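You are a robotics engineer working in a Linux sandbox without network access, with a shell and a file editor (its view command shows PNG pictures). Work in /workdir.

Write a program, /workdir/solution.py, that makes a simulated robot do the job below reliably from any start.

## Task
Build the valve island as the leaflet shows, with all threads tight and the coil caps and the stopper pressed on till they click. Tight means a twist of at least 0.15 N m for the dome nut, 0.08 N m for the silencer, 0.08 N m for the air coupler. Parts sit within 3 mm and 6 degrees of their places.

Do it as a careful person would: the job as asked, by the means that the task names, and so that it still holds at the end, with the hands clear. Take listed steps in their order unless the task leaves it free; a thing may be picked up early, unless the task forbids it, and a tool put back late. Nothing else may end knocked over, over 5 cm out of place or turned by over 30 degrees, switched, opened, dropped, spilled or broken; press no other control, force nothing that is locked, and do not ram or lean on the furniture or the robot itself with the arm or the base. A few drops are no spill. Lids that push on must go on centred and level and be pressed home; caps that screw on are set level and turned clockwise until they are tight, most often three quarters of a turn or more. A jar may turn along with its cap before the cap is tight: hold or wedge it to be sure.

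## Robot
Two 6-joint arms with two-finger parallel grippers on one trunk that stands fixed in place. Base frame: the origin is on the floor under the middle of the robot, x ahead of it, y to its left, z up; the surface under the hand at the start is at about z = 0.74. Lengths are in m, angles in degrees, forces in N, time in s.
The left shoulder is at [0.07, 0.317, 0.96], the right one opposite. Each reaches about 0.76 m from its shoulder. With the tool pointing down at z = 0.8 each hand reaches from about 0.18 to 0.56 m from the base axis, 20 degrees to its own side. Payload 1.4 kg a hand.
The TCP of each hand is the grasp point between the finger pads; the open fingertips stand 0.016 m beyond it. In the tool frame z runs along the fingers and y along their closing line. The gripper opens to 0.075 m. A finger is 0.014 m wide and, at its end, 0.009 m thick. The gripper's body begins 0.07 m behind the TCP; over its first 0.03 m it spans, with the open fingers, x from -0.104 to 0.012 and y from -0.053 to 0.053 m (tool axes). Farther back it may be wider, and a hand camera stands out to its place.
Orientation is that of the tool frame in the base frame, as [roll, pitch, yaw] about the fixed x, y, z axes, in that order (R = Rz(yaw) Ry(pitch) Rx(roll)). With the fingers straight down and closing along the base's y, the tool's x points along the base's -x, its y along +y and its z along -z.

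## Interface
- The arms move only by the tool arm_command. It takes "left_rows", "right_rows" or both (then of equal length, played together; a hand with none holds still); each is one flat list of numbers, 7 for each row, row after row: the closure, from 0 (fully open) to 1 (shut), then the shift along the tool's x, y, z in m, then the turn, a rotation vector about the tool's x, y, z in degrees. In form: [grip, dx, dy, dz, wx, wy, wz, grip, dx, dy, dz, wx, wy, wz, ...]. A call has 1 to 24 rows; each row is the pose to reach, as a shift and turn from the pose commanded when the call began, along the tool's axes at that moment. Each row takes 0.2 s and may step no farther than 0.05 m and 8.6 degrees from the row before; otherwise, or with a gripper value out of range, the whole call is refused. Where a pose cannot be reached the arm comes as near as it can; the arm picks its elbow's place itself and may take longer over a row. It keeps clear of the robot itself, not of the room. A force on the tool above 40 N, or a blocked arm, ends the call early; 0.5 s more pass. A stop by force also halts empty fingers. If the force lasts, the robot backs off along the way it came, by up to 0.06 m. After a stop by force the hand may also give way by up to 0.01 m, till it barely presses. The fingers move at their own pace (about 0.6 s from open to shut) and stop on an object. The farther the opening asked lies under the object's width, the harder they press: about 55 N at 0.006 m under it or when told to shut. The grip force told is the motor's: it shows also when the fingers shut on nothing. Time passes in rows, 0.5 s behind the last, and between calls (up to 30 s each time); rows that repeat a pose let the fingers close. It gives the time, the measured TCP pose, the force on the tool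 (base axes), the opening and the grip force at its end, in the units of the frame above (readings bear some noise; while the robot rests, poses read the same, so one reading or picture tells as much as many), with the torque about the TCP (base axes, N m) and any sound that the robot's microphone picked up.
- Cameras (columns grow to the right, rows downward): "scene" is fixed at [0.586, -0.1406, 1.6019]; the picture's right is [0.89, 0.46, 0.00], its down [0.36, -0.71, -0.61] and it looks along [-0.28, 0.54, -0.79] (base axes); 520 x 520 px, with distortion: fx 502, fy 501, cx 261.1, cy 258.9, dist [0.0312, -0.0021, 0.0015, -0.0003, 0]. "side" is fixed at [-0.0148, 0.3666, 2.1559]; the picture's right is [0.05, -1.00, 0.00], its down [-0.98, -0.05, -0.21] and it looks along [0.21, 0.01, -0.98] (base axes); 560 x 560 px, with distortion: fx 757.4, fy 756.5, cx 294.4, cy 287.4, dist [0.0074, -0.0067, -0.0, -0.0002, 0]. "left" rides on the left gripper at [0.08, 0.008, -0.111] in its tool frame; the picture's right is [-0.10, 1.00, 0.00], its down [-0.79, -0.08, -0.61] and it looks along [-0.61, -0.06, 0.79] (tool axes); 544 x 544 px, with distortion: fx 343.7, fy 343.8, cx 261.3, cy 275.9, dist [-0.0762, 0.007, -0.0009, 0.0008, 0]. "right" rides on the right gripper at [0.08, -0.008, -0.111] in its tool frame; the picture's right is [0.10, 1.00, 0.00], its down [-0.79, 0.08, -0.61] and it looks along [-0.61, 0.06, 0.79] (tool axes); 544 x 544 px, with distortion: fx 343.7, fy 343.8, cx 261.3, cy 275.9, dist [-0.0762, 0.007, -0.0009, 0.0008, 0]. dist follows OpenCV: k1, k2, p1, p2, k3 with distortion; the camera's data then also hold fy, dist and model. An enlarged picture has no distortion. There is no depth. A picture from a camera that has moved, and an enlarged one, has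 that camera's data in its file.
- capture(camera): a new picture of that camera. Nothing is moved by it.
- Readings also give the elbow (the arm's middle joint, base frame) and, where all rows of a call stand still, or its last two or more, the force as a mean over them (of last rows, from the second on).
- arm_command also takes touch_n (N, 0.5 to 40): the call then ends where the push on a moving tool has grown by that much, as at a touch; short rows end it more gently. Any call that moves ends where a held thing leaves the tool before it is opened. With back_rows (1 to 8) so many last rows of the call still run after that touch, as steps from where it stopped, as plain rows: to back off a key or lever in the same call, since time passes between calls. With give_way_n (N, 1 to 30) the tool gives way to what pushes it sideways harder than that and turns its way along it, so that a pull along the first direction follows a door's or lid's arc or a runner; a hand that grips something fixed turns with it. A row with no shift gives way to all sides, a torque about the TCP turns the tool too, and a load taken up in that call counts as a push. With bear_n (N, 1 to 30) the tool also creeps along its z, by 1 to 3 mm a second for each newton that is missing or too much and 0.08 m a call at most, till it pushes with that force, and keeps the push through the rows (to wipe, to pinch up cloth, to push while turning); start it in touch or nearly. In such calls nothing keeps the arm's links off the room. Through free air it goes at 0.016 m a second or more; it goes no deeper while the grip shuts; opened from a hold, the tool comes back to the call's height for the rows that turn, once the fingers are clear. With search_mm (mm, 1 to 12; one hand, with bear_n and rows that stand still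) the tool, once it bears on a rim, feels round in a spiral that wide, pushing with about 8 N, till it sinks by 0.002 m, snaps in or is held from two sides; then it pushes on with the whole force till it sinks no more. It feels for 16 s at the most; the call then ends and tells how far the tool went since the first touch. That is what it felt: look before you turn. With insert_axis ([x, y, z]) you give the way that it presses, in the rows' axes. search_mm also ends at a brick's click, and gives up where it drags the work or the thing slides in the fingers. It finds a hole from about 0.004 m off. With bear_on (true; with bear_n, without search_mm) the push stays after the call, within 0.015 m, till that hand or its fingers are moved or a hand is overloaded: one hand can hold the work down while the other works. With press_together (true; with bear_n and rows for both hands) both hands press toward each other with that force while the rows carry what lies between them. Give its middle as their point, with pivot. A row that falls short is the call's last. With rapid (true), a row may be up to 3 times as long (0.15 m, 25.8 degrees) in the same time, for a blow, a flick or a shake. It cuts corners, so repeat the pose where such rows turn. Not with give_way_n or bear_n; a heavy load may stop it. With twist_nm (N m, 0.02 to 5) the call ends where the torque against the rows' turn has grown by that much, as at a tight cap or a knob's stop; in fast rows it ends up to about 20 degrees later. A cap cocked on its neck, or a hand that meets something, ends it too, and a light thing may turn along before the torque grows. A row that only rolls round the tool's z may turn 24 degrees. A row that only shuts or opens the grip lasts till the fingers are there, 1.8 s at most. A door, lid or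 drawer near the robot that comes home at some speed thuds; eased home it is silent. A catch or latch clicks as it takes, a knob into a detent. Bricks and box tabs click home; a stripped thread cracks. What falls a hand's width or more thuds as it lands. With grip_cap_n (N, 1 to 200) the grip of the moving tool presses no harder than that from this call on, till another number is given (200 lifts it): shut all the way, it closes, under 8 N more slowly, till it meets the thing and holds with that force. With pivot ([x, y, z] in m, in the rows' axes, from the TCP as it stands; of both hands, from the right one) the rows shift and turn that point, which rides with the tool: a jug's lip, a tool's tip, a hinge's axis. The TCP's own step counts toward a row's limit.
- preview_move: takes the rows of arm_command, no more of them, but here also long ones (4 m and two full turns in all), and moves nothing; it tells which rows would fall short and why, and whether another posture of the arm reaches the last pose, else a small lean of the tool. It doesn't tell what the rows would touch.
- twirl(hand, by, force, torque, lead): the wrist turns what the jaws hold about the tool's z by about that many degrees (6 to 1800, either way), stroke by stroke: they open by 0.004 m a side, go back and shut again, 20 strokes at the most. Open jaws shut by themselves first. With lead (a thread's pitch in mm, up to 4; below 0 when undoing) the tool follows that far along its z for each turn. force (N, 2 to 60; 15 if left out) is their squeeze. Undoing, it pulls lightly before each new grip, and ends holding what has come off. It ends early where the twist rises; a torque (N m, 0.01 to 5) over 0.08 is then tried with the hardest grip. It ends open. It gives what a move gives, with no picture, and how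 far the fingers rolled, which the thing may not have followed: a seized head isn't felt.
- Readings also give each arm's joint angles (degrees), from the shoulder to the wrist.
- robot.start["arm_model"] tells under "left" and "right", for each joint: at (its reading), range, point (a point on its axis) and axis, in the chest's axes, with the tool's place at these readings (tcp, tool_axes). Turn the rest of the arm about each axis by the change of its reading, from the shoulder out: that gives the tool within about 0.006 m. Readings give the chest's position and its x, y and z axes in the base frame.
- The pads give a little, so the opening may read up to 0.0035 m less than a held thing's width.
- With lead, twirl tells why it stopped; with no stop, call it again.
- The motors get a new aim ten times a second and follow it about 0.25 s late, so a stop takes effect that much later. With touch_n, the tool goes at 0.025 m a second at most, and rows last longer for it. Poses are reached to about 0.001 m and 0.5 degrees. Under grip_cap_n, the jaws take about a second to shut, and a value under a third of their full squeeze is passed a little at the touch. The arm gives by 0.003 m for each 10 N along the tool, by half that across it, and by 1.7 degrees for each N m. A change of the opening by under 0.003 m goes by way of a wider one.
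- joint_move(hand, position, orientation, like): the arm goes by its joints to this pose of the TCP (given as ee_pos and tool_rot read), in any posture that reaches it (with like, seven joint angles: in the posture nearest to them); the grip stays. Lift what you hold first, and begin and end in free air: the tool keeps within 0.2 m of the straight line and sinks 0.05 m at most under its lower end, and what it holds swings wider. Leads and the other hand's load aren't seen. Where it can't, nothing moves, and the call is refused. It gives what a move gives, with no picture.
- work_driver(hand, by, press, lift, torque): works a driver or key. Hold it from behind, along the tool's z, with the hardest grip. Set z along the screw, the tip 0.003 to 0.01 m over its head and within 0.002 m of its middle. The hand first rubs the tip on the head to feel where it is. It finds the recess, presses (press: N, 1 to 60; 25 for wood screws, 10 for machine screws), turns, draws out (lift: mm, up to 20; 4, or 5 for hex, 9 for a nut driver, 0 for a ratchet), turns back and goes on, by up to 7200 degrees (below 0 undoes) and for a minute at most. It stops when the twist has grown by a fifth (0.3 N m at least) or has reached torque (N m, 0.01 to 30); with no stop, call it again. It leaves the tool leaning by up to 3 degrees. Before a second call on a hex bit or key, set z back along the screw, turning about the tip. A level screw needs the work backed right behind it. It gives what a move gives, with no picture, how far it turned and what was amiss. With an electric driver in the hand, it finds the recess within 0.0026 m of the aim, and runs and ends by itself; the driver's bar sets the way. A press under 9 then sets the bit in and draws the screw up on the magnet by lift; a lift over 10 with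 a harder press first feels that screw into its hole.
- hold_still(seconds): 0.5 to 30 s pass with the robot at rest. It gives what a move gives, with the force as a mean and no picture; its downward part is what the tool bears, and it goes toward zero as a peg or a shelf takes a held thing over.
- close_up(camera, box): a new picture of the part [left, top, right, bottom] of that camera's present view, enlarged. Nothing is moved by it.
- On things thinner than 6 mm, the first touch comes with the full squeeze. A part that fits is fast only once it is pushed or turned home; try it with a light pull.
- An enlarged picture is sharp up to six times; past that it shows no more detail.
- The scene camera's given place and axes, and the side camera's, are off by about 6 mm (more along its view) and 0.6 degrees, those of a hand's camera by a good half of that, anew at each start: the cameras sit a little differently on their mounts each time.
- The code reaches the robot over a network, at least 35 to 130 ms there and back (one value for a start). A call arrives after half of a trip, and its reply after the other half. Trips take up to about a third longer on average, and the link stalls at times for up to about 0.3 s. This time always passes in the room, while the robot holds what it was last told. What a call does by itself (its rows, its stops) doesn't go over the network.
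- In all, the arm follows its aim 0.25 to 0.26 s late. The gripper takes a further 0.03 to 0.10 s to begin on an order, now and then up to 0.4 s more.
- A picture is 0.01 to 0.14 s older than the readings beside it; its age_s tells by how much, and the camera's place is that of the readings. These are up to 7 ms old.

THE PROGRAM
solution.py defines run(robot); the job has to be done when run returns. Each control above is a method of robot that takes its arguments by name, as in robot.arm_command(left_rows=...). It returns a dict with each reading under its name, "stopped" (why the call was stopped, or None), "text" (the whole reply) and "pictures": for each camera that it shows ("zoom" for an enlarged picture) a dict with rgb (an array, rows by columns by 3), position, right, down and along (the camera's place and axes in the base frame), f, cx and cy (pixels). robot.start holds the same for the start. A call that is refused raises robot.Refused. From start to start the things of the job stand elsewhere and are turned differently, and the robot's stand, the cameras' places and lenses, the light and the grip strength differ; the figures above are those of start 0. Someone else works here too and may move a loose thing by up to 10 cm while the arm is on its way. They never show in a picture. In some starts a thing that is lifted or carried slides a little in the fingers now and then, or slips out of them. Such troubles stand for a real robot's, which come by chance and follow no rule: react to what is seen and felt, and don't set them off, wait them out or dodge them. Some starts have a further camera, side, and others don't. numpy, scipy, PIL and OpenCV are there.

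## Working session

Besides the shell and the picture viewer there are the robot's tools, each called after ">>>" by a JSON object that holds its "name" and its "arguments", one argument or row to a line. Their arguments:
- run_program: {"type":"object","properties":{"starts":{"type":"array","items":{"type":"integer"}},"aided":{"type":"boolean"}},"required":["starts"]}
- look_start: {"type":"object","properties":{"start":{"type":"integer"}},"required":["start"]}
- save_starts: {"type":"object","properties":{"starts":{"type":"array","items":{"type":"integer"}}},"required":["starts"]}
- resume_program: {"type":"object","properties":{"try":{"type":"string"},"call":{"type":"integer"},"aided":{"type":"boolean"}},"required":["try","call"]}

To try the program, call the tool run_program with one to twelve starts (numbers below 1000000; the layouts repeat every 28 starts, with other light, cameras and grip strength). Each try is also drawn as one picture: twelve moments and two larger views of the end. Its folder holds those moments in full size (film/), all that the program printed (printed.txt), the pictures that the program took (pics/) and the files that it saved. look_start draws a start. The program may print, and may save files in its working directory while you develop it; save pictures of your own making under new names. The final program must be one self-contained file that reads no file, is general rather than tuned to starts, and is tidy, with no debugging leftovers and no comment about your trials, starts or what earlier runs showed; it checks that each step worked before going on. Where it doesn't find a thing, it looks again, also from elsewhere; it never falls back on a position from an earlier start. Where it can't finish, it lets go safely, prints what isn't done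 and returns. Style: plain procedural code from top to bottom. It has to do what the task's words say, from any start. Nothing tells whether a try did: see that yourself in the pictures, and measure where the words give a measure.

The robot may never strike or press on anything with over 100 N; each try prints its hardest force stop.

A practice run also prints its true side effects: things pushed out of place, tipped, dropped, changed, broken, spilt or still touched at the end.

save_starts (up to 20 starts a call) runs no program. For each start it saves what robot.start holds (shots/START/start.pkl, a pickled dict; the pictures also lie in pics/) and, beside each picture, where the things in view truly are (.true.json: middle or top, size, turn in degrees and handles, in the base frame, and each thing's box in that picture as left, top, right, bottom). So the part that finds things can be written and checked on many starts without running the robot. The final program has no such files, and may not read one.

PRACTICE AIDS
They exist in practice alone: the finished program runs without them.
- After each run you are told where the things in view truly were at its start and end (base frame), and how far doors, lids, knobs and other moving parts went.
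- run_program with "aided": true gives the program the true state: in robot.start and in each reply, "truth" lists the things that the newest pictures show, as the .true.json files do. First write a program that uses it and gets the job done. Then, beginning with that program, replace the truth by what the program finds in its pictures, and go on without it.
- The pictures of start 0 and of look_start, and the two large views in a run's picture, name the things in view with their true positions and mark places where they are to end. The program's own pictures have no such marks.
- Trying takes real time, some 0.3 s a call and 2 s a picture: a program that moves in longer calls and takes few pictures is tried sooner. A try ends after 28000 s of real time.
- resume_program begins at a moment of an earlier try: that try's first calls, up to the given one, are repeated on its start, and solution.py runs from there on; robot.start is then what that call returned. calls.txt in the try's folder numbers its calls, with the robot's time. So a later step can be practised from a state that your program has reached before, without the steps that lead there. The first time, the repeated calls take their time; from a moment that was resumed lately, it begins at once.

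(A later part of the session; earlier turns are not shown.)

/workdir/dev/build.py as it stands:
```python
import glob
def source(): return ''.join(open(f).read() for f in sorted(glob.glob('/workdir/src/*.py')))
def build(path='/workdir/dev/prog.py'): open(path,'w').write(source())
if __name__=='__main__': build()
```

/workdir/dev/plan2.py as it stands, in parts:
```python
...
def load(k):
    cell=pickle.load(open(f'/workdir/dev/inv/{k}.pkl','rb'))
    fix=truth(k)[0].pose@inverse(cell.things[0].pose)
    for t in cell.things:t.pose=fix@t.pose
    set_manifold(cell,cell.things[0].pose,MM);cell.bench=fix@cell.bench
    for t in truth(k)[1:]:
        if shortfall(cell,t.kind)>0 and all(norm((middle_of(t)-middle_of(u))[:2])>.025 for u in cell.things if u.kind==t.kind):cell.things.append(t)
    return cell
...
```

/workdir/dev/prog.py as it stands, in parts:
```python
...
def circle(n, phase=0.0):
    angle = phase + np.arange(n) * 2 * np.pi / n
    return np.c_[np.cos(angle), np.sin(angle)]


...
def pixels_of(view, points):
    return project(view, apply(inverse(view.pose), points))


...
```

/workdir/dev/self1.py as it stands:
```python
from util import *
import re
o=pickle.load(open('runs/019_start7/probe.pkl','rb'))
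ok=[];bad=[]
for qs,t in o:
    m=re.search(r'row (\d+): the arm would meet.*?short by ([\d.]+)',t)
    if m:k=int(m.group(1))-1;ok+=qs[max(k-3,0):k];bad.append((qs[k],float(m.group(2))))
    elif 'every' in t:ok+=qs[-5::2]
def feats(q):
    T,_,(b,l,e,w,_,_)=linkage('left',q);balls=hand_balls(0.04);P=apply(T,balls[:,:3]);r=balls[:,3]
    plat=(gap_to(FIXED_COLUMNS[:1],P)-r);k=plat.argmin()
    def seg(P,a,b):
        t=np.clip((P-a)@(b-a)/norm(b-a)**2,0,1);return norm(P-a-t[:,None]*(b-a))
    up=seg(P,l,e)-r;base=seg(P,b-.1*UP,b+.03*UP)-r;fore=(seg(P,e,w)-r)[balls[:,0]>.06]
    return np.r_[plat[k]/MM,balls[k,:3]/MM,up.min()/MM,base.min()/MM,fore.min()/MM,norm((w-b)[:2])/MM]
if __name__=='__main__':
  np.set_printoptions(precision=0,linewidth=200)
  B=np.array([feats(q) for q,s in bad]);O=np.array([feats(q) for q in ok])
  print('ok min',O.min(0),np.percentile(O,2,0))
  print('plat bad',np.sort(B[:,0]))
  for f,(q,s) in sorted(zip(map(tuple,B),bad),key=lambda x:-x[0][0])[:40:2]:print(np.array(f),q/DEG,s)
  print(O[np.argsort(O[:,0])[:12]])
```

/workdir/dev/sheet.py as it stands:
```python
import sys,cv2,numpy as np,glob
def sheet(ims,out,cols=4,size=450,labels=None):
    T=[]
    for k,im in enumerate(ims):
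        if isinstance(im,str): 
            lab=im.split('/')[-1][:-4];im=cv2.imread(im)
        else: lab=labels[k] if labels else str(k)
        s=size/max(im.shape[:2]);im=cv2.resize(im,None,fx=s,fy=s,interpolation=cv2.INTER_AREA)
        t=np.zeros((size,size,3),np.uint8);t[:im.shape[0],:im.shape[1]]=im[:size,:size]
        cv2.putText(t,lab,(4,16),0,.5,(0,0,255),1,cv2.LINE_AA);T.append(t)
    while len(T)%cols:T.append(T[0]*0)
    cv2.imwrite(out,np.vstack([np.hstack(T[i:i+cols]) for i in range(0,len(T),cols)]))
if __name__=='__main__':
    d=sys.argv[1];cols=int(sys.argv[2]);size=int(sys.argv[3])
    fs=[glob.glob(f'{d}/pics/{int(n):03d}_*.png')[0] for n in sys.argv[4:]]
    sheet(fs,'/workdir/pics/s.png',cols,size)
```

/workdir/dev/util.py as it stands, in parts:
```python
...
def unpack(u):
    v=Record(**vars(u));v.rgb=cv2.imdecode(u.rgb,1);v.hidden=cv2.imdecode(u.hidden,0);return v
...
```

```bash
cd /workdir; for s in 23 11 13 14 15 22; do echo == $s; grep -v "  drive\|  measure\|  seat" runs/028_start$s/log.txt | cut -c1-210 | head -48; done
```

```text
== 23
[57 90/125/20] STOCK 1 None gone [] new 23 missing {}
[57 90/125/20] OPENED
[57 90/125/20] WORK silencer [118. -22.]
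[57 90/125/20] plan silencer right cost 2.6 site [ 0.  0. 11.] tilt 0  silencer [ 415. -179.   -0.] up [-0.  0.  1.]
[63 110/137/21]   shut silencer from 41.0 to 16.1 (17.0) site in tool [-1.81  0.92 12.7 ]
[72 120/153/22] ENTERED silencer tries 1 off [-0.01  0.56  3.65] [ 0.17 -0.09 -0.08] F [ 0.8 -0.6  3.1] M [ 0.05 -0.01  0.01] w 16.1
[73 125/158/22]  turned 110 total 110 twist 0.20 False off [ 1.23 -2.1  -0.9 ] [-0.51 -0.16] F [ 1.7 -0.1  1.4] M [-0.03  0.14  0.02] w 16.1
[74 126/160/22]  PULL rose -1.0 F [-0.6  0.3 -6.8]
[76 129/161/22]  stroke right angle 120 tilt 0 w 15 manifold [-11.98   3.37   0.45]
[80 138/169/23]   shut silencer from 30.1 to 12.6 (14.6) site in tool [ 0.01 -0.36  8.89]
[81 142/174/23]  turned 120 total 230 twist 0.15 False off [ 0.32 -1.09 -1.09] [-0.27 -0.19] F [ 2.5  0.6 -0.2] M [0.05 0.02 0.05] w 12.6
[83 146/176/23]  stroke right angle 120 tilt 0 w 15 manifold [-11.73   2.51   0.46]
[88 155/183/24]   shut silencer from 29.5 to 13.1 (14.6) site in tool [ 0.08 -0.09 11.01]
[89 160/188/24]  turned 120 total 350 twist 0.15 False off [ 0.87 -1.31 -1.33] [-0.19 -0.06] F [1.5 1.1 0.4] M [ 0.03  0.01 -0.02] w 13.1
[91 162/190/24]  stroke right angle 120 tilt 0 w 15 manifold [-11.98   2.45   0.44]
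[97 174/199/25]   shut silencer from 30.2 to 12.4 (14.6) site in tool [-0.11  0.18  7.69]
[98 178/203/25]  turned 120 total 470 twist 0.15 False off [ 1.38 -1.02 -0.51] [-0.21 -0.4 ] F [1.7 0.7 1.7] M [-0.01  0.07  0.02] w 12.3
[100 181/205/25]  stroke right angle 120 tilt 0 w 15 manifold [-12.31   2.68   0.46]
[105 191/213/25]   shut silencer from 29.5 to 12.3 (14.6) site in tool [ 0.62 -0.14 10.9 ]
[106 196/218/25]  turned 120 total 590 twist 0.15 False off [-0.97 -0.79 -1.74] [-0.52  0.01] F [ 2.   0.4 -0.4] M [ 0.02 -0.16  0.03] w 12.4
[108 199/220/25]  stroke right angle 120 tilt 0 w 15 manifold [-12.03   2.68   0.4 ]
[113 209/228/26]   shut silencer from 26.6 to 13.6 (14.6) site in tool [-0.89  0.06  8.6 ]
[114 214/234/26]  turned 120 total 710 twist 0.15 False off [ 0.42 -0.78 -1.71] [-0.23 -0.05] F [2.  0.5 1. ] M [-0.01 -0.03  0.04] w 13.6
[116 216/236/26]  stroke right angle 120 tilt 0 w 15 manifold [-11.94   2.7    0.44]
[121 226/243/27]   shut silencer from 29.6 to 12.5 (14.6) site in tool [0.84 0.87 9.82]
[122 230/249/27]  turned 120 total 830 twist 0.07 False off [ 1.57 -1.37 -1.94] [-0.35 -0.22] F [2.2 0.3 1.6] M [0.03 0.01 0.03] w 12.4
[124 233/251/27]  stroke right angle 120 tilt 0 w 15 manifold [-12.     2.56   0.55]
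[129 243/258/28]   shut silencer from 29.3 to 12.4 (14.6) site in tool [-0.72 -0.4   8.2 ]
[130 248/265/28]  turned 120 total 950 twist 0.07 False off [ 0.23 -1.15 -0.8 ] [-0.37 -0.22] F [ 3.2 -0.1  1.1] M [-0.01  0.09  0.05] w 12.4
[132 250/267/28]  stroke right angle 120 tilt 0 w 15 manifold [-11.95   2.84   0.42]
[137 260/276/28]   shut silencer from 29.3 to 13.6 (14.6) site in tool [-0.61  0.36  8.07]
[138 266/284/28]   STOP arm_command stopped in row 19 (right hand): the torque grew by the amount asked; the commanded pose is now the measured one
[138 266/284/28]  turned 117 total 1067 twist 0.07 True off [ 0.21 -1.46 -0.48] [-0.59  0.06] F [0.7 0.  0.3] M [ 0.04 -0.09 -0.1 ] w 13.6
[140 269/286/28]  stroke right angle 40 tilt 0 w 17 manifold [-11.67   2.64   0.49]
[144 277/293/29]   shut silencer from 41.5 to 15.5 (17.0) site in tool [-0.21  0.01 13.89]
[145 279/296/29]   STOP arm_command stopped in row 5 (right hand): the torque grew by the amount asked; the commanded pose is now the measured one
[145 279/296/29]  turned 9 total 1076 twist 0.12 True off [ 0.51  0.03 -0.24] [ 0.04 -0.03] F [0.  0.  0.4] M [-0.02 -0.01  0.02] w 15.5
[149 282/301/29] CHECK silencer [ 0.45  0.74 -0.13] [ 0.37 -0.14  0.04] manifold [-12.33   2.12   0.21]
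[149 282/301/29] end
== 11
[56 84/124/19] STOCK 1 None gone [] new 23 missing {}
[56 84/124/19] OPENED
[56 84/124/19] WORK coupler [-118.  -22.]
[56 84/125/19] plan coupler right cost 4.9 site [ 0.  0. 31.] tilt 35  coupler [ 634. -185.   -0.] up [0. 0. 1.]
[63 106/138/20]   shut coupler from 46.0 to 20.9 (21.8) site in tool [-1.46  0.8  10.29]
[72 117/155/22] ENTERED coupler tries 1 off [-0.34  0.41  4.37] [0.67 0.23 0.59] F [-1.  -1.9  6.5] M [-0.19  0.1   0.05] w 20.9
[73 121/158/22]  turned 60 total 60 twist 0.20 False off [-0.47 -0.26  0.57] [ 0.5  -0.25] F [-1.  -2.1  2.6] M [0.2  0.15 0.06] w 20.9
[74 122/160/22]  PULL rose 2.0 F [ 1.   0.1 -7.7]
[76 124/162/22]  stroke right angle 120 tilt 0 w 22 manifold [ -1.19 -16.35  -3.34]
[81 134/170/22]   shut coupler from 45.9 to 20.7 (21.8) site in tool [0.25 1.69 9.26]
[82 139/174/22]  turned 120 total 179 twist 0.15 False off [ 0.49 -0.03  0.47] [-0.26 -0.12] F [ 0.9  1.7 -1. ] M [0.15 0.11 0.03] w 20.7
[84 141/176/23]  stroke right angle 120 tilt 0 w 22 manifold [ -1.48 -16.74  -3.37]
[89 150/184/23]   shut coupler from 45.9 to 20.8 (21.8) site in tool [ 0.13 -1.07  8.74]
[90 155/188/23]  turned 120 total 299 twist 0.15 False off [ 1.56  0.62 -0.07] [ 0.26 -0.27] F [1.3 1.5 1.1] M [0.05 0.   0.07] w 20.8
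[92 159/191/23]  stroke right angle 120 tilt 0 w 22 manifold [ -1.9  -16.74  -3.36]
[97 168/198/24]   shut coupler from 45.7 to 20.7 (21.8) site in tool [ 1.2  -0.57  8.72]
[98 174/204/24]  turned 120 total 419 twist 0.15 False off [ 1.18 -0.54 -0.13] [-0.29 -0.23] F [ 1.3  0.1 -1.5] M [0.19 0.09 0.07] w 20.7
[100 176/206/24]  stroke right angle 120 tilt 0 w 22 manifold [ -1.84 -16.91  -3.35]
[105 187/214/24]   shut coupler from 45.8 to 20.6 (21.8) site in tool [0.3  0.53 9.31]
[106 191/218/24]  turned 120 total 539 twist 0.15 False off [ 0.85 -0.66  0.09] [-0.24 -0.04] F [3.1 2.9 1.2] M [-0.09  0.21  0.01] w 20.5
[108 194/219/24]  stroke right angle 120 tilt 0 w 22 manifold [ -1.6  -17.13  -3.27]
[113 203/227/25]   shut coupler from 45.3 to 20.7 (21.8) site in tool [ 0.91 -0.32  6.99]
[114 208/236/25]  turned 120 total 659 twist 0.15 False off [ 1.74 -0.71  0.33] [-0.25 -0.3 ] F [2.6 0.4 0. ] M [-0.05  0.09  0.05] w 20.7
[116 210/238/25]  stroke right angle 120 tilt 0 w 22 manifold [ -1.82 -17.01  -3.28]
[123 223/247/25]   shut coupler from 45.5 to 20.6 (21.8) site in tool [0.97 0.56 8.42]
[124 228/256/25]  turned 120 total 779 twist 0.15 False off [0.35 0.13 0.38] [-0.11 -0.04] F [ 3.2  2.  -0.8] M [0.03 0.15 0.04] w 20.7
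[126 230/258/26]  stroke right angle 120 tilt 0 w 22 manifold [ -1.81 -17.14  -3.31]
[131 240/266/26]   shut coupler from 45.8 to 20.2 (21.8) site in tool [-0.56 -0.38  8.76]
[132 244/276/26]  turned 120 total 899 twist 0.15 False off [ 1.76 -0.73  0.52] [-0.09 -0.19] F [ 0.1  0.  -1.6] M [0.14 0.01 0.04] w 20.2
[134 248/278/26]  stroke right angle 120 tilt 0 w 22 manifold [ -1.93 -17.03  -3.26]
[139 257/287/26]   shut coupler from 42.4 to 20.5 (21.8) site in tool [0.71 1.34 9.41]
[140 262/297/26]  turned 120 total 1018 twist 0.15 False off [ 0.86  0.33 -0.65] [ 0.09 -0.15] F [1.4 0.6 0.3] M [0.03 0.05 0.05] w 20.5
[142 265/300/27]  stroke right angle 120 tilt 0 w 22 manifold [ -1.49 -17.01  -3.28]
[147 274/308/27]   shut coupler from 42.3 to 20.3 (21.8) site in tool [ 0.11 -1.43  9.98]
[148 278/315/27]   STOP arm_command stopped in row 13 (right hand): the torque grew by the amount asked; the commanded pose is now the measured one
[148 278/315/27]  turned 75 total 1093 twist 0.15 True off [ 1.69 -0.21 -0.27] [-0.15 -0.37] F [-1.2  0.4  0.4] M [-0.02 -0.02 -0.18] w 20.2
[150 281/318/27]  stroke right angle 40 tilt 0 w 22 manifold [ -2.03 -17.06  -3.3 ]
[154 287/323/28]   shut coupler from 46.5 to 20.6 (21.8) site in tool [-0.47 -0.3   7.41]
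[155 288/324/28]   STOP arm_command stopped in row 3 (right hand): the torque grew by the amount asked; the commanded pose is now the measured one
[155 288/324/28]  turned 1 total 1095 twist 0.12 True off [ 1.19  0.24 -0.29] [-0.25 -0.26] F [1.5 2.  2.3] M [-0.01 -0.06 -0.04] w 20.6
[157 291/326/28]  stroke right angle 120 tilt 0 w 22 manifold [ -1.76 -16.29  -3.19]
[161 297/332/28]   shut coupler from 42.7 to 20.7 (21.8) site in tool [0.27 0.41 7.46]
[162 298/333/28]   STOP arm_command stopped in row 2 (right hand): the torque grew by the amount asked; the commanded pose is now the measured one
[162 298/333/28]  turned 2 total 1097 twist 0.07 True off [ 0.82 -0.08 -0.26] [ 0.09 -0.41] F [0.2 0.5 1.2] M [ 0.14 -0.02 -0.2 ] w 20.7
[164 301/335/28]  stroke right angle 40 tilt 0 w 22 manifold [ -1.81 -16.99  -3.2 ]
[168 308/341/29]   shut coupler from 45.6 to 20.7 (21.8) site in tool [1.05 0.84 9.49]
[169 309/342/29]   STOP arm_command stopped in row 3 (right hand): the torque grew by the amount asked; the commanded pose is now the measured one
[169 309/342/29]  turned 2 total 1098 twist 0.11 True off [ 0.68 -0.63 -0.28] [-0.54 -0.4 ] F [0.8 1.4 1.4] M [-0.03 -0.04 -0.12] w 20.7
== 13
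[56 91/114/21] STOCK 1 None gone [] new 22 missing {}
[58 104/122/22] STOCK 2 right gone [] new [] missing {}
[60 107/125/22] STOCK 3 right gone [] new [] missing {}
[63 117/134/24] STOCK 4 left gone [] new [] missing {}
[66 129/143/25] STOCK 5 right gone [] new [] missing {}
[69 141/151/26] STOCK 6 left gone [] new [] missing {}
[73 152/160/27] STOCK 7 right gone [] new [] missing {}
[73 152/160/27] OPENED
[73 152/160/27] WORK bar [  0. -12.]
[73 152/161/27] plan bar left cost 14.0 site [50.  0.  4.] tilt 37 relay bar [552.  97.  -3.] up [-0.07 -0.02  1.  ]
[85 179/180/28]   shut bar from 41.8 to 15.8 (16.0) site in tool [ 5.11  0.14 16.37]
[92 192/193/28] WORK bar [  0. -12.]
[92 192/193/28] plan bar left cost 0.9 site [0. 0. 4.] tilt 12  bar [434. 304.   0.] up [0. 0. 1.]
[98 201/201/28]   shut bar from 40.2 to 15.5 (16.0) site in tool [ 2.88  0.01 14.62]
[107 212/217/30] ENTERED bar tries 1 off [-0.4   0.27  0.76] [ 0.    0.69 -0.05] F [ 0.1  0.4 -0.6] M [0.02 0.03 0.04] w 15.5
[112 217/223/30] CHECK bar [ 1.43  0.71 -3.25] [ 0.96 -0.28 -0.04] manifold [-9.16 -3.43  0.94]
[112 217/223/30] MISHAP RuntimeError('the bar does not sit right') in ['check_seat']
[123 224/237/33] STOCK 8 None gone [] new ['bar [399. -19.  24.] up [ 0. -0.  1.]'] missing {}
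[123 224/237/33] WORK bar [  0. -12.]
[123 224/237/33] plan bar left cost 3.9 site [0. 0. 4.] tilt 12  bar [399. -19.  24.] up [ 0. -0.  1.]
[127 236/249/35] STOCK 9 left gone [] new ['bar [407. -69.  24.] up [ 0. -0.  1.]'] missing {}
[127 236/249/35] WORK bar [  0. -12.]
[127 236/249/35] plan bar left cost 3.9 site [0. 0. 4.] tilt 12  bar [407. -69.  24.] up [ 0. -0.  1.]
[130 241/256/36] STOCK 10 left gone [] new ['bar [421. -70.  26.] up [-0.11  0.12  0.99]'] missing {}
[130 241/256/36] WORK nut [-80. -12.]
[130 241/257/37] plan nut right cost 7.2 site [0.  0.  5.5] tilt 44 relay nut [ 724. -272.   -0.] up [0. 0. 1.]
[140 266/275/37]   shut nut from 33.9 to 9.1 (10.0) site in tool [ 5.56 -0.85 16.3 ]
[146 276/288/37]   HEARD  thud
[147 278/289/37]   HEARD  thud
[147 278/289/37] WORK nut [-80. -12.]
[147 278/289/38] plan nut right cost 1.4 site [0.  0.  5.5] tilt 0  nut [ 487. -263.    0.] up [0. 0. 1.]
[150 282/295/38] STOCK 11 right gone [] new [] missing {'nut': 1}
[150 282/295/38] WORK nut [-80. -12.]
[150 282/296/39] plan nut right cost 6.7 site [0.  0.  5.5] tilt 44 relay nut [ 692. -155.   -0.] up [0. 0. 1.]
[156 293/304/39]   shut nut from 34.0 to 12.3 (10.0) site in tool [ 4.47 -0.7  16.19]
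[162 305/316/39]   HEARD  thud
[163 306/317/39] WORK nut [-80. -12.]
[163 306/317/40] plan nut right cost 2.1 site [0.  0.  5.5] tilt 0  nut [ 481. -261.    0.] up [0. 0. 1.]
[166 311/324/41] STOCK 12 right gone [] new [] missing {'nut': 2}
[166 311/324/41] end
== 14
[54 86/107/19] STOCK 1 None gone [] new 23 missing {}
[54 86/107/19] OPENED
[54 86/107/19] WORK silencer [118. -22.]
[54 86/107/19] plan silencer right cost 2.1 site [ 0.  0. 11.] tilt 0  silencer [ 514. -352.   -0.] up [0. 0. 1.]
[57 99/116/20] STOCK 2 right gone [] new ['silencer [ 538. -324.    8.] up [-0.    1.    0.06]'] missing {}
[57 99/116/20] WORK silencer [118. -22.]
[57 99/116/20] plan silencer right cost 2.0 site [ 0.  0. 11.] tilt 0  silencer [ 461. -318.   -0.] up [0. 0. 1.]
[63 110/125/21]   shut silencer from 41.0 to 16.3 (17.0) site in tool [-0.27 -0.25 13.83]
[73 119/140/22] ENTERED silencer tries 1 off [-0.26  0.43  3.61] [-0.08 -0.09 -0.23] F [-0.1 -1.1  5.2] M [ 0.02 -0.01 -0.03] w 16.2
[74 122/143/22]  turned 70 total 70 twist 0.20 False off [0.77 0.6  0.  ] [ 0.11 -0.44] F [0.4 0.4 1.4] M [-0.05  0.02  0.01] w 15.9
[75 124/145/22]  PULL rose -0.6 F [ 0.1 -0.6 -6.6]
[77 126/147/22]  stroke right angle 70 tilt 0 w 15 manifold [5.34 1.42 0.47]
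[81 134/152/23]   shut silencer from 29.6 to 12.2 (14.6) site in tool [ 0.01 -0.66  9.25]
[82 137/155/23]  turned 70 total 140 twist 0.15 False off [ 1.98 -0.33 -0.3 ] [-0.27 -0.33] F [1.5 0.1 1.1] M [ 0.07 -0.19  0.  ] w 13.2
[84 140/157/23]  stroke right angle 70 tilt 0 w 15 manifold [5.15 2.24 0.49]
[89 149/164/24]   shut silencer from 30.3 to 12.2 (14.6) site in tool [ 0.73 -0.83 10.32]
[90 152/167/24]  turned 70 total 210 twist 0.15 False off [ 1.91 -0.01 -0.22] [ 0.01 -0.54] F [1.3 0.9 2. ] M [0.03 0.08 0.05] w 12.2
[92 154/169/24]  stroke right angle 70 tilt 0 w 15 manifold [4.98 2.53 0.45]
[96 162/175/24]   shut silencer from 29.1 to 12.4 (14.6) site in tool [-0.06 -0.52  8.61]
[97 165/177/24]  turned 70 total 280 twist 0.15 False off [ 2.09  0.05 -1.03] [-0.12 -0.24] F [1.1 0.2 0.1] M [ 0.   -0.01  0.01] w 12.4
[99 168/180/25]  stroke right angle 90 tilt 0 w 15 manifold [4.87 2.53 0.41]
[103 176/186/25]   shut silencer from 29.3 to 12.2 (14.6) site in tool [1.   0.08 9.61]
[104 180/189/25]  turned 90 total 370 twist 0.15 False off [ 2.   -0.58 -0.55] [-0.27 -0.22] F [1.5 0.1 1.8] M [ 0.06 -0.09 -0.01] w 12.1
[106 182/190/25]  stroke right angle 90 tilt 0 w 15 manifold [5.21 2.39 0.54]
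[110 190/196/26]   shut silencer from 29.3 to 12.4 (14.6) site in tool [ 1.12 -0.53 10.38]
[111 194/200/26]  turned 90 total 460 twist 0.15 False off [0.99 0.21 0.17] [-0.03 -0.21] F [ 1.7 -0.1  1.7] M [0.04 0.02 0.07] w 12.4
[113 197/202/26]  stroke right angle 90 tilt 0 w 15 manifold [5.51 2.12 0.53]
[117 205/208/26]   shut silencer from 24.0 to 12.1 (14.6) site in tool [-0.7   0.92  8.27]
[117 205/208/26] MISHAP RuntimeError('the fingers missed the silencer') in ['screw_in', 'grip_seated', 'shut_on']
[128 213/220/28] STOCK 3 None gone [] new ['stopper [ 361. -140.   -0.] up [-0.  0.  1.]'] missing {}
[128 213/220/28] WORK silencer [118. -22.]
[128 213/220/28]  stroke right angle 90 tilt 0 w 15 manifold [5.05 1.83 0.6 ]
[133 226/228/29]   shut silencer from 23.3 to 12.2 (14.6) site in tool [ 0.42 -1.38 10.96]
[134 230/232/29]  turned 90 total 550 twist 0.15 False off [ 2.38 -0.57 -0.55] [-0.31  0.3 ] F [ 0.8  3.  -3.2] M [-0.05 -0.07  0.02] w 12.2
[136 234/235/29]  stroke right angle 90 tilt 0 w 15 manifold [5.53 2.13 0.53]
[140 242/242/30]   shut silencer from 24.1 to 12.6 (14.6) site in tool [-0.74 -0.04  7.39]
[141 246/246/30]  turned 90 total 640 twist 0.15 False off [ 0.84  0.03 -1.11] [-0.08 -0.16] F [ 1.4 -0.4  0.6] M [-0.01  0.06  0.01] w 12.6
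[143 248/248/30]  stroke right angle 90 tilt 0 w 15 manifold [5.06 1.78 0.57]
[147 256/255/30]   shut silencer from 23.4 to 12.5 (14.6) site in tool [-1.62  0.15  7.46]
[148 260/260/30]  turned 90 total 730 twist 0.15 False off [ 3.2   0.21 -1.23] [-0.04 -0.49] F [2.6 1.4 1.9] M [-0.05  0.11  0.02] w 12.4
[150 262/262/30]  stroke right angle 90 tilt 0 w 15 manifold [4.27 2.69 0.61]
[154 270/269/31]   shut silencer from 23.3 to 12.0 (14.6) site in tool [-1.28 -0.1   8.15]
[154 270/269/31] MISHAP RuntimeError('the fingers missed the silencer') in ['screw_in', 'grip_seated', 'shut_on']
[165 277/282/33] STOCK 4 None gone [] new ['stopper [ 361. -140.   -0.] up [-0.  0.  1.]'] missing {}
[165 277/282/33] WORK silencer [118. -22.]
[165 277/282/33]  stroke right angle 90 tilt 0 w 15 manifold [4.04 2.98 0.68]
[170 290/290/34]   shut silencer from 23.1 to 13.0 (14.6) site in tool [ 1.41 -1.05 11.68]
[171 296/297/34]  turned 91 total 821 twist 0.07 False off [ 0.55  0.27 -0.72] [-0.22 -0.34] F [2.7 1.5 1. ] M [-0.04  0.15 -0.02] w 13.0
== 15
[56 94/126/21] STOCK 1 None gone [] new 23 missing {}
[56 94/126/22] OPENED
[56 94/126/22] WORK coupler [-118.  -22.]
[56 94/127/22] plan coupler left cost 0.9 site [ 0.  0. 31.] tilt 0  coupler [482. 427.  -0.] up [ 0. -0.  1.]
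[62 113/138/22]   shut coupler from 45.8 to 21.0 (21.8) site in tool [1.02 0.48 8.37]
[71 123/153/23] ENTERED coupler tries 1 off [-0.16 -0.04  4.42] [-0.13  0.78  0.09] F [-0.8 -0.8  6. ] M [0.11 0.04 0.  ] w 21.0
[72 128/158/24]  turned 120 total 120 twist 0.20 False off [ 0.37  0.31 -0.1 ] [ 0.7  -0.45] F [1.9 0.2 1.4] M [-0.01  0.04  0.04] w 21.0
[73 130/160/24]  PULL rose 0.0 F [-0.2 -0.3 -8.8]
[75 133/162/24]  stroke left angle 140 tilt 0 w 22 manifold [-2.29 -7.62  1.44]
[80 146/173/24]   shut coupler from 45.9 to 20.4 (21.8) site in tool [-1.85 -0.85  7.67]
[81 151/178/24]  turned 140 total 260 twist 0.15 False off [ 1.12 -0.45 -0.09] [-0.02 -0.01] F [ 3.3  0.6 -1.5] M [ 0.03  0.2  -0.03] w 20.6
[83 153/180/24]  stroke left angle 140 tilt 0 w 22 manifold [-2.31 -7.97  1.43]
[88 165/189/25]   shut coupler from 45.1 to 20.4 (21.8) site in tool [-0.05 -0.83  7.42]
[89 170/194/25]  turned 140 total 400 twist 0.15 False off [-0.52  0.26 -0.29] [-0.03  0.32] F [1.8 1.8 0.8] M [-0.05  0.    0.01] w 20.4
[91 174/197/25]  stroke left angle 140 tilt 0 w 22 manifold [-2.26 -8.12  1.44]
[97 188/207/25]   shut coupler from 45.3 to 20.6 (21.8) site in tool [-0.63 -1.15  7.2 ]
[98 193/212/25]  turned 140 total 540 twist 0.15 False off [ 1.84  2.15 -0.3 ] [-0.51 -0.15] F [ 1.6 -0.2 -1.5] M [0.23 0.03 0.06] w 20.6
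[100 196/215/26]  stroke left angle 140 tilt 0 w 22 manifold [-2.51 -8.41  1.45]
[106 210/225/26]   shut coupler from 45.9 to 20.5 (21.8) site in tool [ 0.14 -0.51  8.46]
[107 215/235/26]  turned 140 total 680 twist 0.15 False off [2.29 1.69 0.07] [ 0.28 -0.4 ] F [2.5 0.5 0.5] M [0.12 0.16 0.04] w 20.5
[109 219/238/26]  stroke left angle 140 tilt 0 w 22 manifold [-2.75 -8.01  1.39]
[116 236/249/26]   shut coupler from 45.3 to 20.7 (21.8) site in tool [0.17 0.23 8.93]
[117 241/260/27]  turned 141 total 821 twist 0.15 False off [ 1.37  1.07 -0.05] [ 1.19 -0.12] F [1.4 0.5 0.2] M [-0.06 -0.06  0.04] w 20.6
[119 244/263/27]  stroke left angle 140 tilt 0 w 22 manifold [-2.88 -8.    1.43]
[124 256/271/27]   shut coupler from 45.5 to 20.6 (21.8) site in tool [-0.88 -0.38  5.82]
[125 262/285/27]  turned 140 total 961 twist 0.15 False off [ 1.18 -0.05 -0.03] [-0.13 -0.12] F [-2.1  0.3 -4.4] M [ 0.06 -0.16  0.05] w 20.6
[127 264/287/27]  stroke left angle 140 tilt 0 w 22 manifold [-2.79 -8.45  1.46]
[132 276/296/28]   shut coupler from 45.9 to 20.3 (21.8) site in tool [0.07 0.6  6.43]
[133 281/308/28]   STOP arm_command stopped in row 19 (left hand): the torque grew by the amount asked; the commanded pose is now the measured one
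[133 281/308/28]  turned 123 total 1084 twist 0.15 True off [ 0.04  1.06 -0.27] [0.35 0.07] F [ 0.4  0.2 -0.2] M [ 0.01 -0.03 -0.16] w 20.2
[135 284/310/28]  stroke left angle 40 tilt 0 w 22 manifold [-2.45 -8.18  1.45]
[139 294/318/28]   shut coupler from 46.3 to 20.5 (21.8) site in tool [ 0.34 -0.4   6.63]
[140 295/319/28]   STOP arm_command stopped in row 3 (left hand): the torque grew by the amount asked; the commanded pose is now the measured one
[140 295/319/28]  turned 1 total 1085 twist 0.12 True off [0.67 0.8  0.13] [ 0.16 -0.  ] F [0.6 0.2 0.2] M [-0.04 -0.07 -0.04] w 20.5
[142 298/321/29]  stroke left angle 130 tilt 0 w 22 manifold [-2.8  -6.81  1.65]
[146 306/328/29]   shut coupler from 45.7 to 20.6 (21.8) site in tool [0.83 0.42 7.31]
[147 307/329/29]   STOP arm_command stopped in row 2 (left hand): the torque grew by the amount asked; the commanded pose is now the measured one
[147 307/329/29]  turned 2 total 1087 twist 0.07 True off [0.29 0.1  0.1 ] [ 0.04 -0.38] F [-0.1  0.3  0.8] M [ 0.01 -0.03 -0.17] w 20.7
[149 311/331/29]  stroke left angle 40 tilt 0 w 22 manifold [-2.68 -7.99  1.51]
[154 319/338/29]   shut coupler from 42.3 to 20.3 (21.8) site in tool [-1.06 -1.03  5.89]
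[155 320/339/29]   STOP arm_command stopped in row 3 (left hand): the torque grew by the amount asked; the commanded pose is now the measured one
[155 320/339/29]  turned 2 total 1089 twist 0.11 True off [-0.22  0.89  0.26] [-0.07 -0.2 ] F [-0.1  0.6  2.4] M [ 0.02 -0.08 -0.13] w 20.3
[157 324/342/30]  stroke left angle 140 tilt 0 w 22 manifold [-2.87 -7.61  1.54]
[161 333/348/30]   shut coupler from 45.6 to 20.5 (21.8) site in tool [-0.07 -0.29  5.73]
[162 334/349/30]   STOP arm_command stopped in row 3 (left hand): the torque grew by the amount asked; the commanded pose is now the measured one
[162 334/349/30]  turned 2 total 1091 twist 0.07 True off [-0.28  0.31 -0.11] [ 0.08 -0.04] F [-0.5  0.9  0.8] M [ 0.11 -0.05 -0.19] w 20.4
[164 337/351/30]  stroke left angle 40 tilt 0 w 22 manifold [-2.68 -8.39  1.49]
[170 351/361/31]   shut coupler from 45.6 to 20.7 (21.8) site in tool [-4.35 -2.95  5.18]
== 22
[55 86/117/20] STOCK 1 None gone [] new 23 missing {}
[55 86/118/20] OPENED
[55 86/118/20] WORK bar [  0. -12.]
[55 86/119/21] plan bar left cost 11.2 site [0. 0. 4.] tilt 28 relay bar [607.  62.  -0.] up [-0. -0.  1.]
[62 108/133/21]   shut bar from 39.2 to 15.5 (16.0) site in tool [ 3.7  -1.94 17.74]
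[70 123/147/21] WORK bar [  0. -12.]
[70 123/147/21] plan bar left cost 1.7 site [0. 0. 4.] tilt 25  bar [517. 318.   0.] up [0. 0. 1.]
[76 131/155/22]   shut bar from 40.3 to 15.3 (16.0) site in tool [ 2.56  0.15 14.61]
[85 142/171/23] ENTERED bar tries 1 off [0.03 0.02 6.27] [-0.33  0.17 -0.15] F [ 1.3 -0.8 -1.3] M [0.01 0.03 0.08] w 15.3
[90 147/178/23] CHECK bar [-0.27  0.36 -1.18] [ 0.59  0.35 -0.22] manifold [-4.88 -4.01 -0.53]
[90 147/178/23] WORK nut [-80. -12.]
[90 147/179/23] plan nut left cost 2.9 site [0.  0.  5.5] tilt 12  nut [390.  76.  -0.] up [-0.  0.  1.]
[98 160/189/24]   shut nut from 34.1 to 9.0 (10.0) site in tool [ 2.1 -0.1 15.7]
[107 170/207/25] ENTERED nut tries 1 off [0.04 0.19 5.91] [-0.88 -0.04 -0.22] F [0.5 0.3 7.4] M [0.05 0.08 0.03] w 9.1
[108 174/211/25]  turned 70 total 70 twist 0.20 False off [ 1.9  -2.25 -0.79] [-0.65  0.89] F [-2.2  1.3  1.7] M [ 0.04 -0.05  0.05] w 9.0
[109 175/213/25]  PULL rose 0.4 F [-3.2  1.  -8.6]
[111 178/215/25]  stroke left angle 140 tilt 15 w 10 manifold [-4.77 -3.38 -0.52]
[117 190/223/26]   shut nut from 34.1 to 8.9 (10.0) site in tool [ 1.72  0.06 14.86]
[118 195/229/26]  turned 140 total 211 twist 0.15 False off [ 0.71 -2.82 -0.14] [-0.43  0.23] F [-2.4  1.2  1.2] M [ 0.   -0.06  0.04] w 8.9
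[120 197/232/26]  stroke left angle 120 tilt 15 w 10 manifold [-5.14 -2.9  -0.42]
[127 210/242/26]   shut nut from 33.7 to 8.8 (10.0) site in tool [-0.48 -0.2  13.77]
[128 215/248/26]  turned 120 total 331 twist 0.15 False off [ 1.88 -1.56  0.08] [-0.16  0.31] F [-2.4  1.4  2.2] M [0.02 0.01 0.03] w 8.8
[130 217/250/26]  stroke left angle 120 tilt 15 w 10 manifold [-4.95 -3.24 -0.48]
[137 229/259/27]   shut nut from 34.0 to 9.1 (10.0) site in tool [ 0.12 -1.62 12.49]
[138 234/266/27]  turned 120 total 451 twist 0.15 False off [ 0.4  -2.74 -1.12] [-0.45  0.19] F [-3.9  1.1  1.7] M [-0.06 -0.16  0.04] w 9.1
[140 236/268/27]  stroke left angle 120 tilt 15 w 10 manifold [-5.24 -3.24 -0.5 ]
[146 247/277/27]   shut nut from 33.6 to 9.0 (10.0) site in tool [-0.06 -1.23 13.53]
[147 252/285/27]  turned 120 total 571 twist 0.15 False off [ 0.44 -2.27 -0.46] [-0.23  0.1 ] F [-1.6  0.9  2.2] M [-0.06 -0.02  0.03] w 9.0
[149 254/287/28]  stroke left angle 120 tilt 15 w 10 manifold [-5.4  -3.52 -0.52]
[153 263/294/28]   shut nut from 33.9 to 9.0 (10.0) site in tool [ 2.53  0.36 15.59]
[154 267/301/28]  turned 120 total 691 twist 0.15 False off [ 0.85 -0.33  0.14] [-0.1   0.11] F [-2.5  0.3  2.4] M [-0.03  0.03 -0.01] w 9.0
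[156 270/303/28]  stroke left angle 120 tilt 15 w 10 manifold [-5.36 -3.58 -0.51]
[161 279/311/29]   shut nut from 34.0 to 9.0 (10.0) site in tool [ 1.62  0.43 14.6 ]
[162 284/318/29]  turned 120 total 811 twist 0.15 False off [ 1.   -1.25 -0.88] [-0.03 -0.06] F [-1.8  1.4  3.1] M [ 0.01 -0.01  0.02] w 9.0
[164 286/320/29]  stroke left angle 120 tilt 15 w 10 manifold [-5.58 -3.33 -0.49]
[169 296/328/29]   shut nut from 34.0 to 8.6 (10.0) site in tool [ 2.05  0.04 14.82]
[170 300/335/29]  turned 120 total 931 twist 0.15 False off [ 1.28 -1.37 -0.37] [-0.3 -0.1] F [-3.   1.7  1.6] M [-0.04 -0.09  0.04] w 8.6
[172 303/337/29]  stroke left angle 120 tilt 15 w 10 manifold [-5.72 -3.44 -0.48]
[176 311/343/30]   shut nut from 33.9 to 8.9 (10.0) site in tool [ 1.07  0.96 14.92]
[177 316/349/30]  turned 120 total 1051 twist 0.15 False off [ 2.17 -1.16 -1.04] [-0.09 -0.21] F [-3.1  1.6  2.3] M [-0.03 -0.08  0.02] w 8.9
[179 318/351/30]  stroke left angle 120 tilt 15 w 10 manifold [-5.88 -3.45 -0.52]
[184 328/358/30]   shut nut from 33.9 to 8.8 (10.0) site in tool [ 1.83  2.33 15.12]
[185 333/364/30]  turned 120 total 1171 twist 0.15 False off [ 0.69 -1.41 -0.98] [-0.08 -0.16] F [-2.   1.1  4.6] M [-0.05  0.04  0.01] w 8.8
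[187 336/367/31]  stroke left angle 120 tilt 15 w 10 manifold [-5.31 -3.65 -0.52]
[191 345/373/31]   shut nut from 34.0 to 9.0 (10.0) site in tool [-0.29 -1.06 13.74]
[192 349/380/31]  turned 120 total 1291 twist 0.15 False off [ 1.1  -1.93 -1.56] [-0.16  0.08] F [-3.7  1.6  1.9] M [-0.01  0.04  0.05] w 9.0
[194 352/382/31]  stroke left angle 120 tilt 15 w 10 manifold [-5.73 -3.52 -0.5 ]
[199 362/389/32]   shut nut from 33.8 to 8.7 (10.0) site in tool [ 2.17 -0.38 14.39]
```

```bash
cd /workdir; grep -n "^\[14[0-7] " runs/028_start13/log.txt | cut -c1-175; grep "^\[5[5-7] " runs/028_start14/log.txt | cut -c1-175; for s in 11 15 22; do grep -v "  drive\|  measure\|  seat\| shut \| stroke\|STOP" runs/028_start$s/log.txt | tail -n 8| cut -c1-150; done; cat > dev/t.py <<'E'
from util import *
c=pickle.load(open('runs/028_start13/stock08.pkl','rb'));v=unpack(c['view']);im=v.rgb[:,:,::-1].copy()
for p in ([.487,-.263,.74],[.481,-.261,.74]):cv2.circle(im,tuple(pixels_of(v,np.array(p)).astype(int).tolist()),9,(0,0,255),2)
q=pixels_of(v,np.array([.5,-.2,.74])).astype(int);a=im[q[1]-300:q[1]+250,q[0]-300:q[0]+250]
f=sorted(glob.glob('runs/028_start14/m/*silencer.jpg'))[0];b=cv2.resize(cv2.imread(f),a.shape[1::-1]);cv2.imwrite('pics/s.png',np.hstack([a,b]))
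E
OMP_NUM_THREADS=1 python dev/t.py; OMP_NUM_THREADS=1 python dev/self1.py | head -5 | cut -c1-600
```

```text
122:[140 266/275/37]   shut nut from 33.9 to 9.1 (10.0) site in tool [ 5.56 -0.85 16.3 ]
123:[141 268/278/37]   drive right 4  err [3.14 0.29 3.26] dq [ 0.03  0.37 -1.15  0.14 -0.01  0.06] F [ 0.9 -0.5 -0.6] Mz -0.04 w 9.1 z 59.7 
124:[142 268/279/37]   measure 40 nut OK q 0.81 sup 99 strain 0.8 moved [ 0.27  0.16 -0.  ] [-0.09 -0.16  0.06]
125:[143 273/284/37]   drive right 14  err [-5.19 -1.94 -7.19] dq [-0.28  0.76  0.98 -1.17  0.19  0.09] F [ 0.  -0.1  0.4] Mz -0.02 w 9.0 z 34.2 T
126:[144 273/285/37]   measure 41 nut OK q 0.79 sup 114 strain 0.3 moved [ 0.22  0.03 -0.06] [-0.04 -0.23 -0.04]
127:[145 275/287/37]   drive right 5  err [ 1.73 -1.87  0.49] dq [-0.35  0.1   0.11 -0.76  0.27  0.31] F [ 0.  -1.2  1.2] Mz 0.00 w 9.0 z 19.6 T
128:[146 276/288/37]   HEARD  thud
129:[147 278/289/37]   HEARD  thud
130:[147 278/289/37]   drive right 4  err [-1.32 -0.97 -0.84] dq [-0.16 -0.04  0.56 -0.71  0.12  0.01] F [-0.4  0.  -1.8] Mz -0.01 w 26.2 z 43.8 
131:[147 278/289/37] WORK nut [-80. -12.]
132:[147 278/289/38] plan nut right cost 1.4 site [0.  0.  5.5] tilt 0  nut [ 487. -263.    0.] up [0. 0. 1.]
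[55 99/112/19]   drive right 23  err [-0.45 -1.61 -0.29] dq [-0.21 -0.17  0.39 -0.28 -0.03 -0.08] F [0.3 0.3 0.3] Mz 0.00 w 38.3 z 65.7 T
[56 99/114/20]   measure 19 silencer FAIL q 0.12 sup 17 strain -1.0 moved [0. 0. 0.] [0. 0. 0.]
[57 99/116/20] STOCK 2 right gone [] new ['silencer [ 538. -324.    8.] up [-0.    1.    0.06]'] missing {}
[57 99/116/20] WORK silencer [118. -22.]
[57 99/116/20] plan silencer right cost 2.0 site [ 0.  0. 11.] tilt 0  silencer [ 461. -318.   -0.] up [0. 0. 1.]
[187 334/362/30] plan stopper right cost 1.8 site [ 0.  0. 19.] tilt 12  stopper [407.  75.  -0.] up [0. 0. 1.]
[202 352/381/31] ENTERED stopper tries 1 off [-0.09  0.43  6.99] [-0.68  0.14 -0.01] F [-0.5  0.   0.8] M [0.04 0.02 0.03] w 13.5
[212 365/394/32] CHECK stopper [-0.29  0.85  1.15] [-0.02 -0.07 -0.  ] manifold [ -1.16 -16.56  -3.09]
[212 365/394/32] WORK stopper [-118.   22.]
[222 382/408/32]   HEARD  snap
[223 382/409/32]   HEARD  pop
[226 384/412/32] CHECK stopper [-0.42  0.68  1.08] [0.82 0.36 0.  ] manifold [ -0.81 -16.44  -3.19]
[226 384/412/32] end
[171 352/362/31]  turned 1 total 1092 twist 0.10 True off [ 0.41 -0.26 -0.44] [-0.06 -0.1 ] F [-0.4 -0.7  1.9] M [0.01 0.   0.01] w 20.7
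[175 356/366/31] CHECK coupler [-0.56  0.81  0.72] [1.5  1.25 2.87] manifold [-0.98 -8.24  1.49]
[175 356/366/31] WORK stopper [-118.   22.]
[175 356/366/31] plan stopper left cost 1.4 site [ 0.  0. 19.] tilt 0  stopper [411. 132.  -0.] up [0. 0. 1.]
[190 377/387/33] ENTERED stopper tries 1 off [0.29 0.45 7.96] [-0.58 -0.07 -0.02] F [0.7 0.  1.9] M [0.05 0.06 0.03] w 13.7
[192 380/389/33]   HEARD  snap
[197 385/395/33] CHECK stopper [-0.26 -0.03 -0.24] [0.92 0.02 0.01] manifold [-1.61 -7.21  1.65]
[197 385/395/33] end
[252 477/536/36]  turned 60 total 2175 twist 0.07 False off [ 1.12  0.03 -0.27] [ 0.05 -0.14] F [-3.5  2.   3.4] M [-0.04 -0.06  0.05] w 8.8
[259 490/557/37]  turned 51 total 2226 twist 0.07 False off [-0.23  0.89 -1.09] [ 0.08 -0.25] F [-2.2  1.2  1.8] M [0.04 0.07 0.07] w 8.9
[266 502/577/38]  turned 50 total 2276 twist 0.07 False off [ 1.13 -0.75 -1.14] [-0.07 -0.05] F [-2.9  1.2  2.1] M [-0.04  0.    0.  ] w 9.3
[274 517/601/39]  turned 51 total 2327 twist 0.07 False off [ 0.76  0.67 -0.42] [ 0.08 -0.09] F [-2.7  1.8  1.9] M [ 0.06 -0.02  0.01] w 9.0
[281 528/614/39]  turned 20 total 2348 twist 0.07 True off [-0.64  0.44 -0.94] [0.04 0.09] F [-0.4  0.7  2.1] M [ 0.04 -0.01 -0.17] w 8.9
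[289 545/634/40]  turned 27 total 2375 twist 0.22 True off [-0.82  0.46 -1.25] [-0.   -0.23] F [-0.2 -0.4  0.2] M [0.   0.06 0.12] w 9.1
[293 548/640/40] CHECK nut [-0.17  0.15 -0.59] [ 0.42 -0.33  1.61] manifold [-5.13 -5.51 -0.59]
[293 548/640/40] end
ok min [ -25.  -98.  -47. -215.   28.   27.   66.    2.] [ -12.  -98.  -47. -215.   50.   59.   86.  118.]
plat bad [-35. -32. -27. -26. -25. -25. -24. -22. -21. -20. -20. -19. -19. -19. -19. -19. -18. -18. -17. -17. -17. -16. -14. -14. -14. -14. -14. -13. -13. -13. -13. -13. -13. -12. -12. -12. -12. -12. -12.
 -12. -12. -12. -11. -11. -11. -11. -11. -11. -11. -11. -10. -10. -10. -10. -10. -10. -10.  -9.  -9.  -9.  -9.  -9.  -9.  -9.  -8.  -8.  -8.  -8.  -8.  -8.  -8.  -7.  -7.  -7.  -7.  -7.  -7.  -6.
  -6.  -6.  -6.  -6.  -6.  -6.  -6.  -6.  -5.  -5.  -4.  -4.  -4.  -4.  -3.  -3.  -3.  -3.  -3.  -2.  -2.  -2.  -2.  -1.  -1.  -1.  -0.  -0.   0.   0.   0.   1.   1.   1.   1.   1.   2.   2.   2.
   2.   2.   3.   3.   3.   4.   4.   4.   4.   4.   4.   5.   5.   5.   5.   6.   6.   6.   6.   6.   7.  10.  11.  13.  26.  39.  44.  47.  47.  54.  57.  66.  69.]
```

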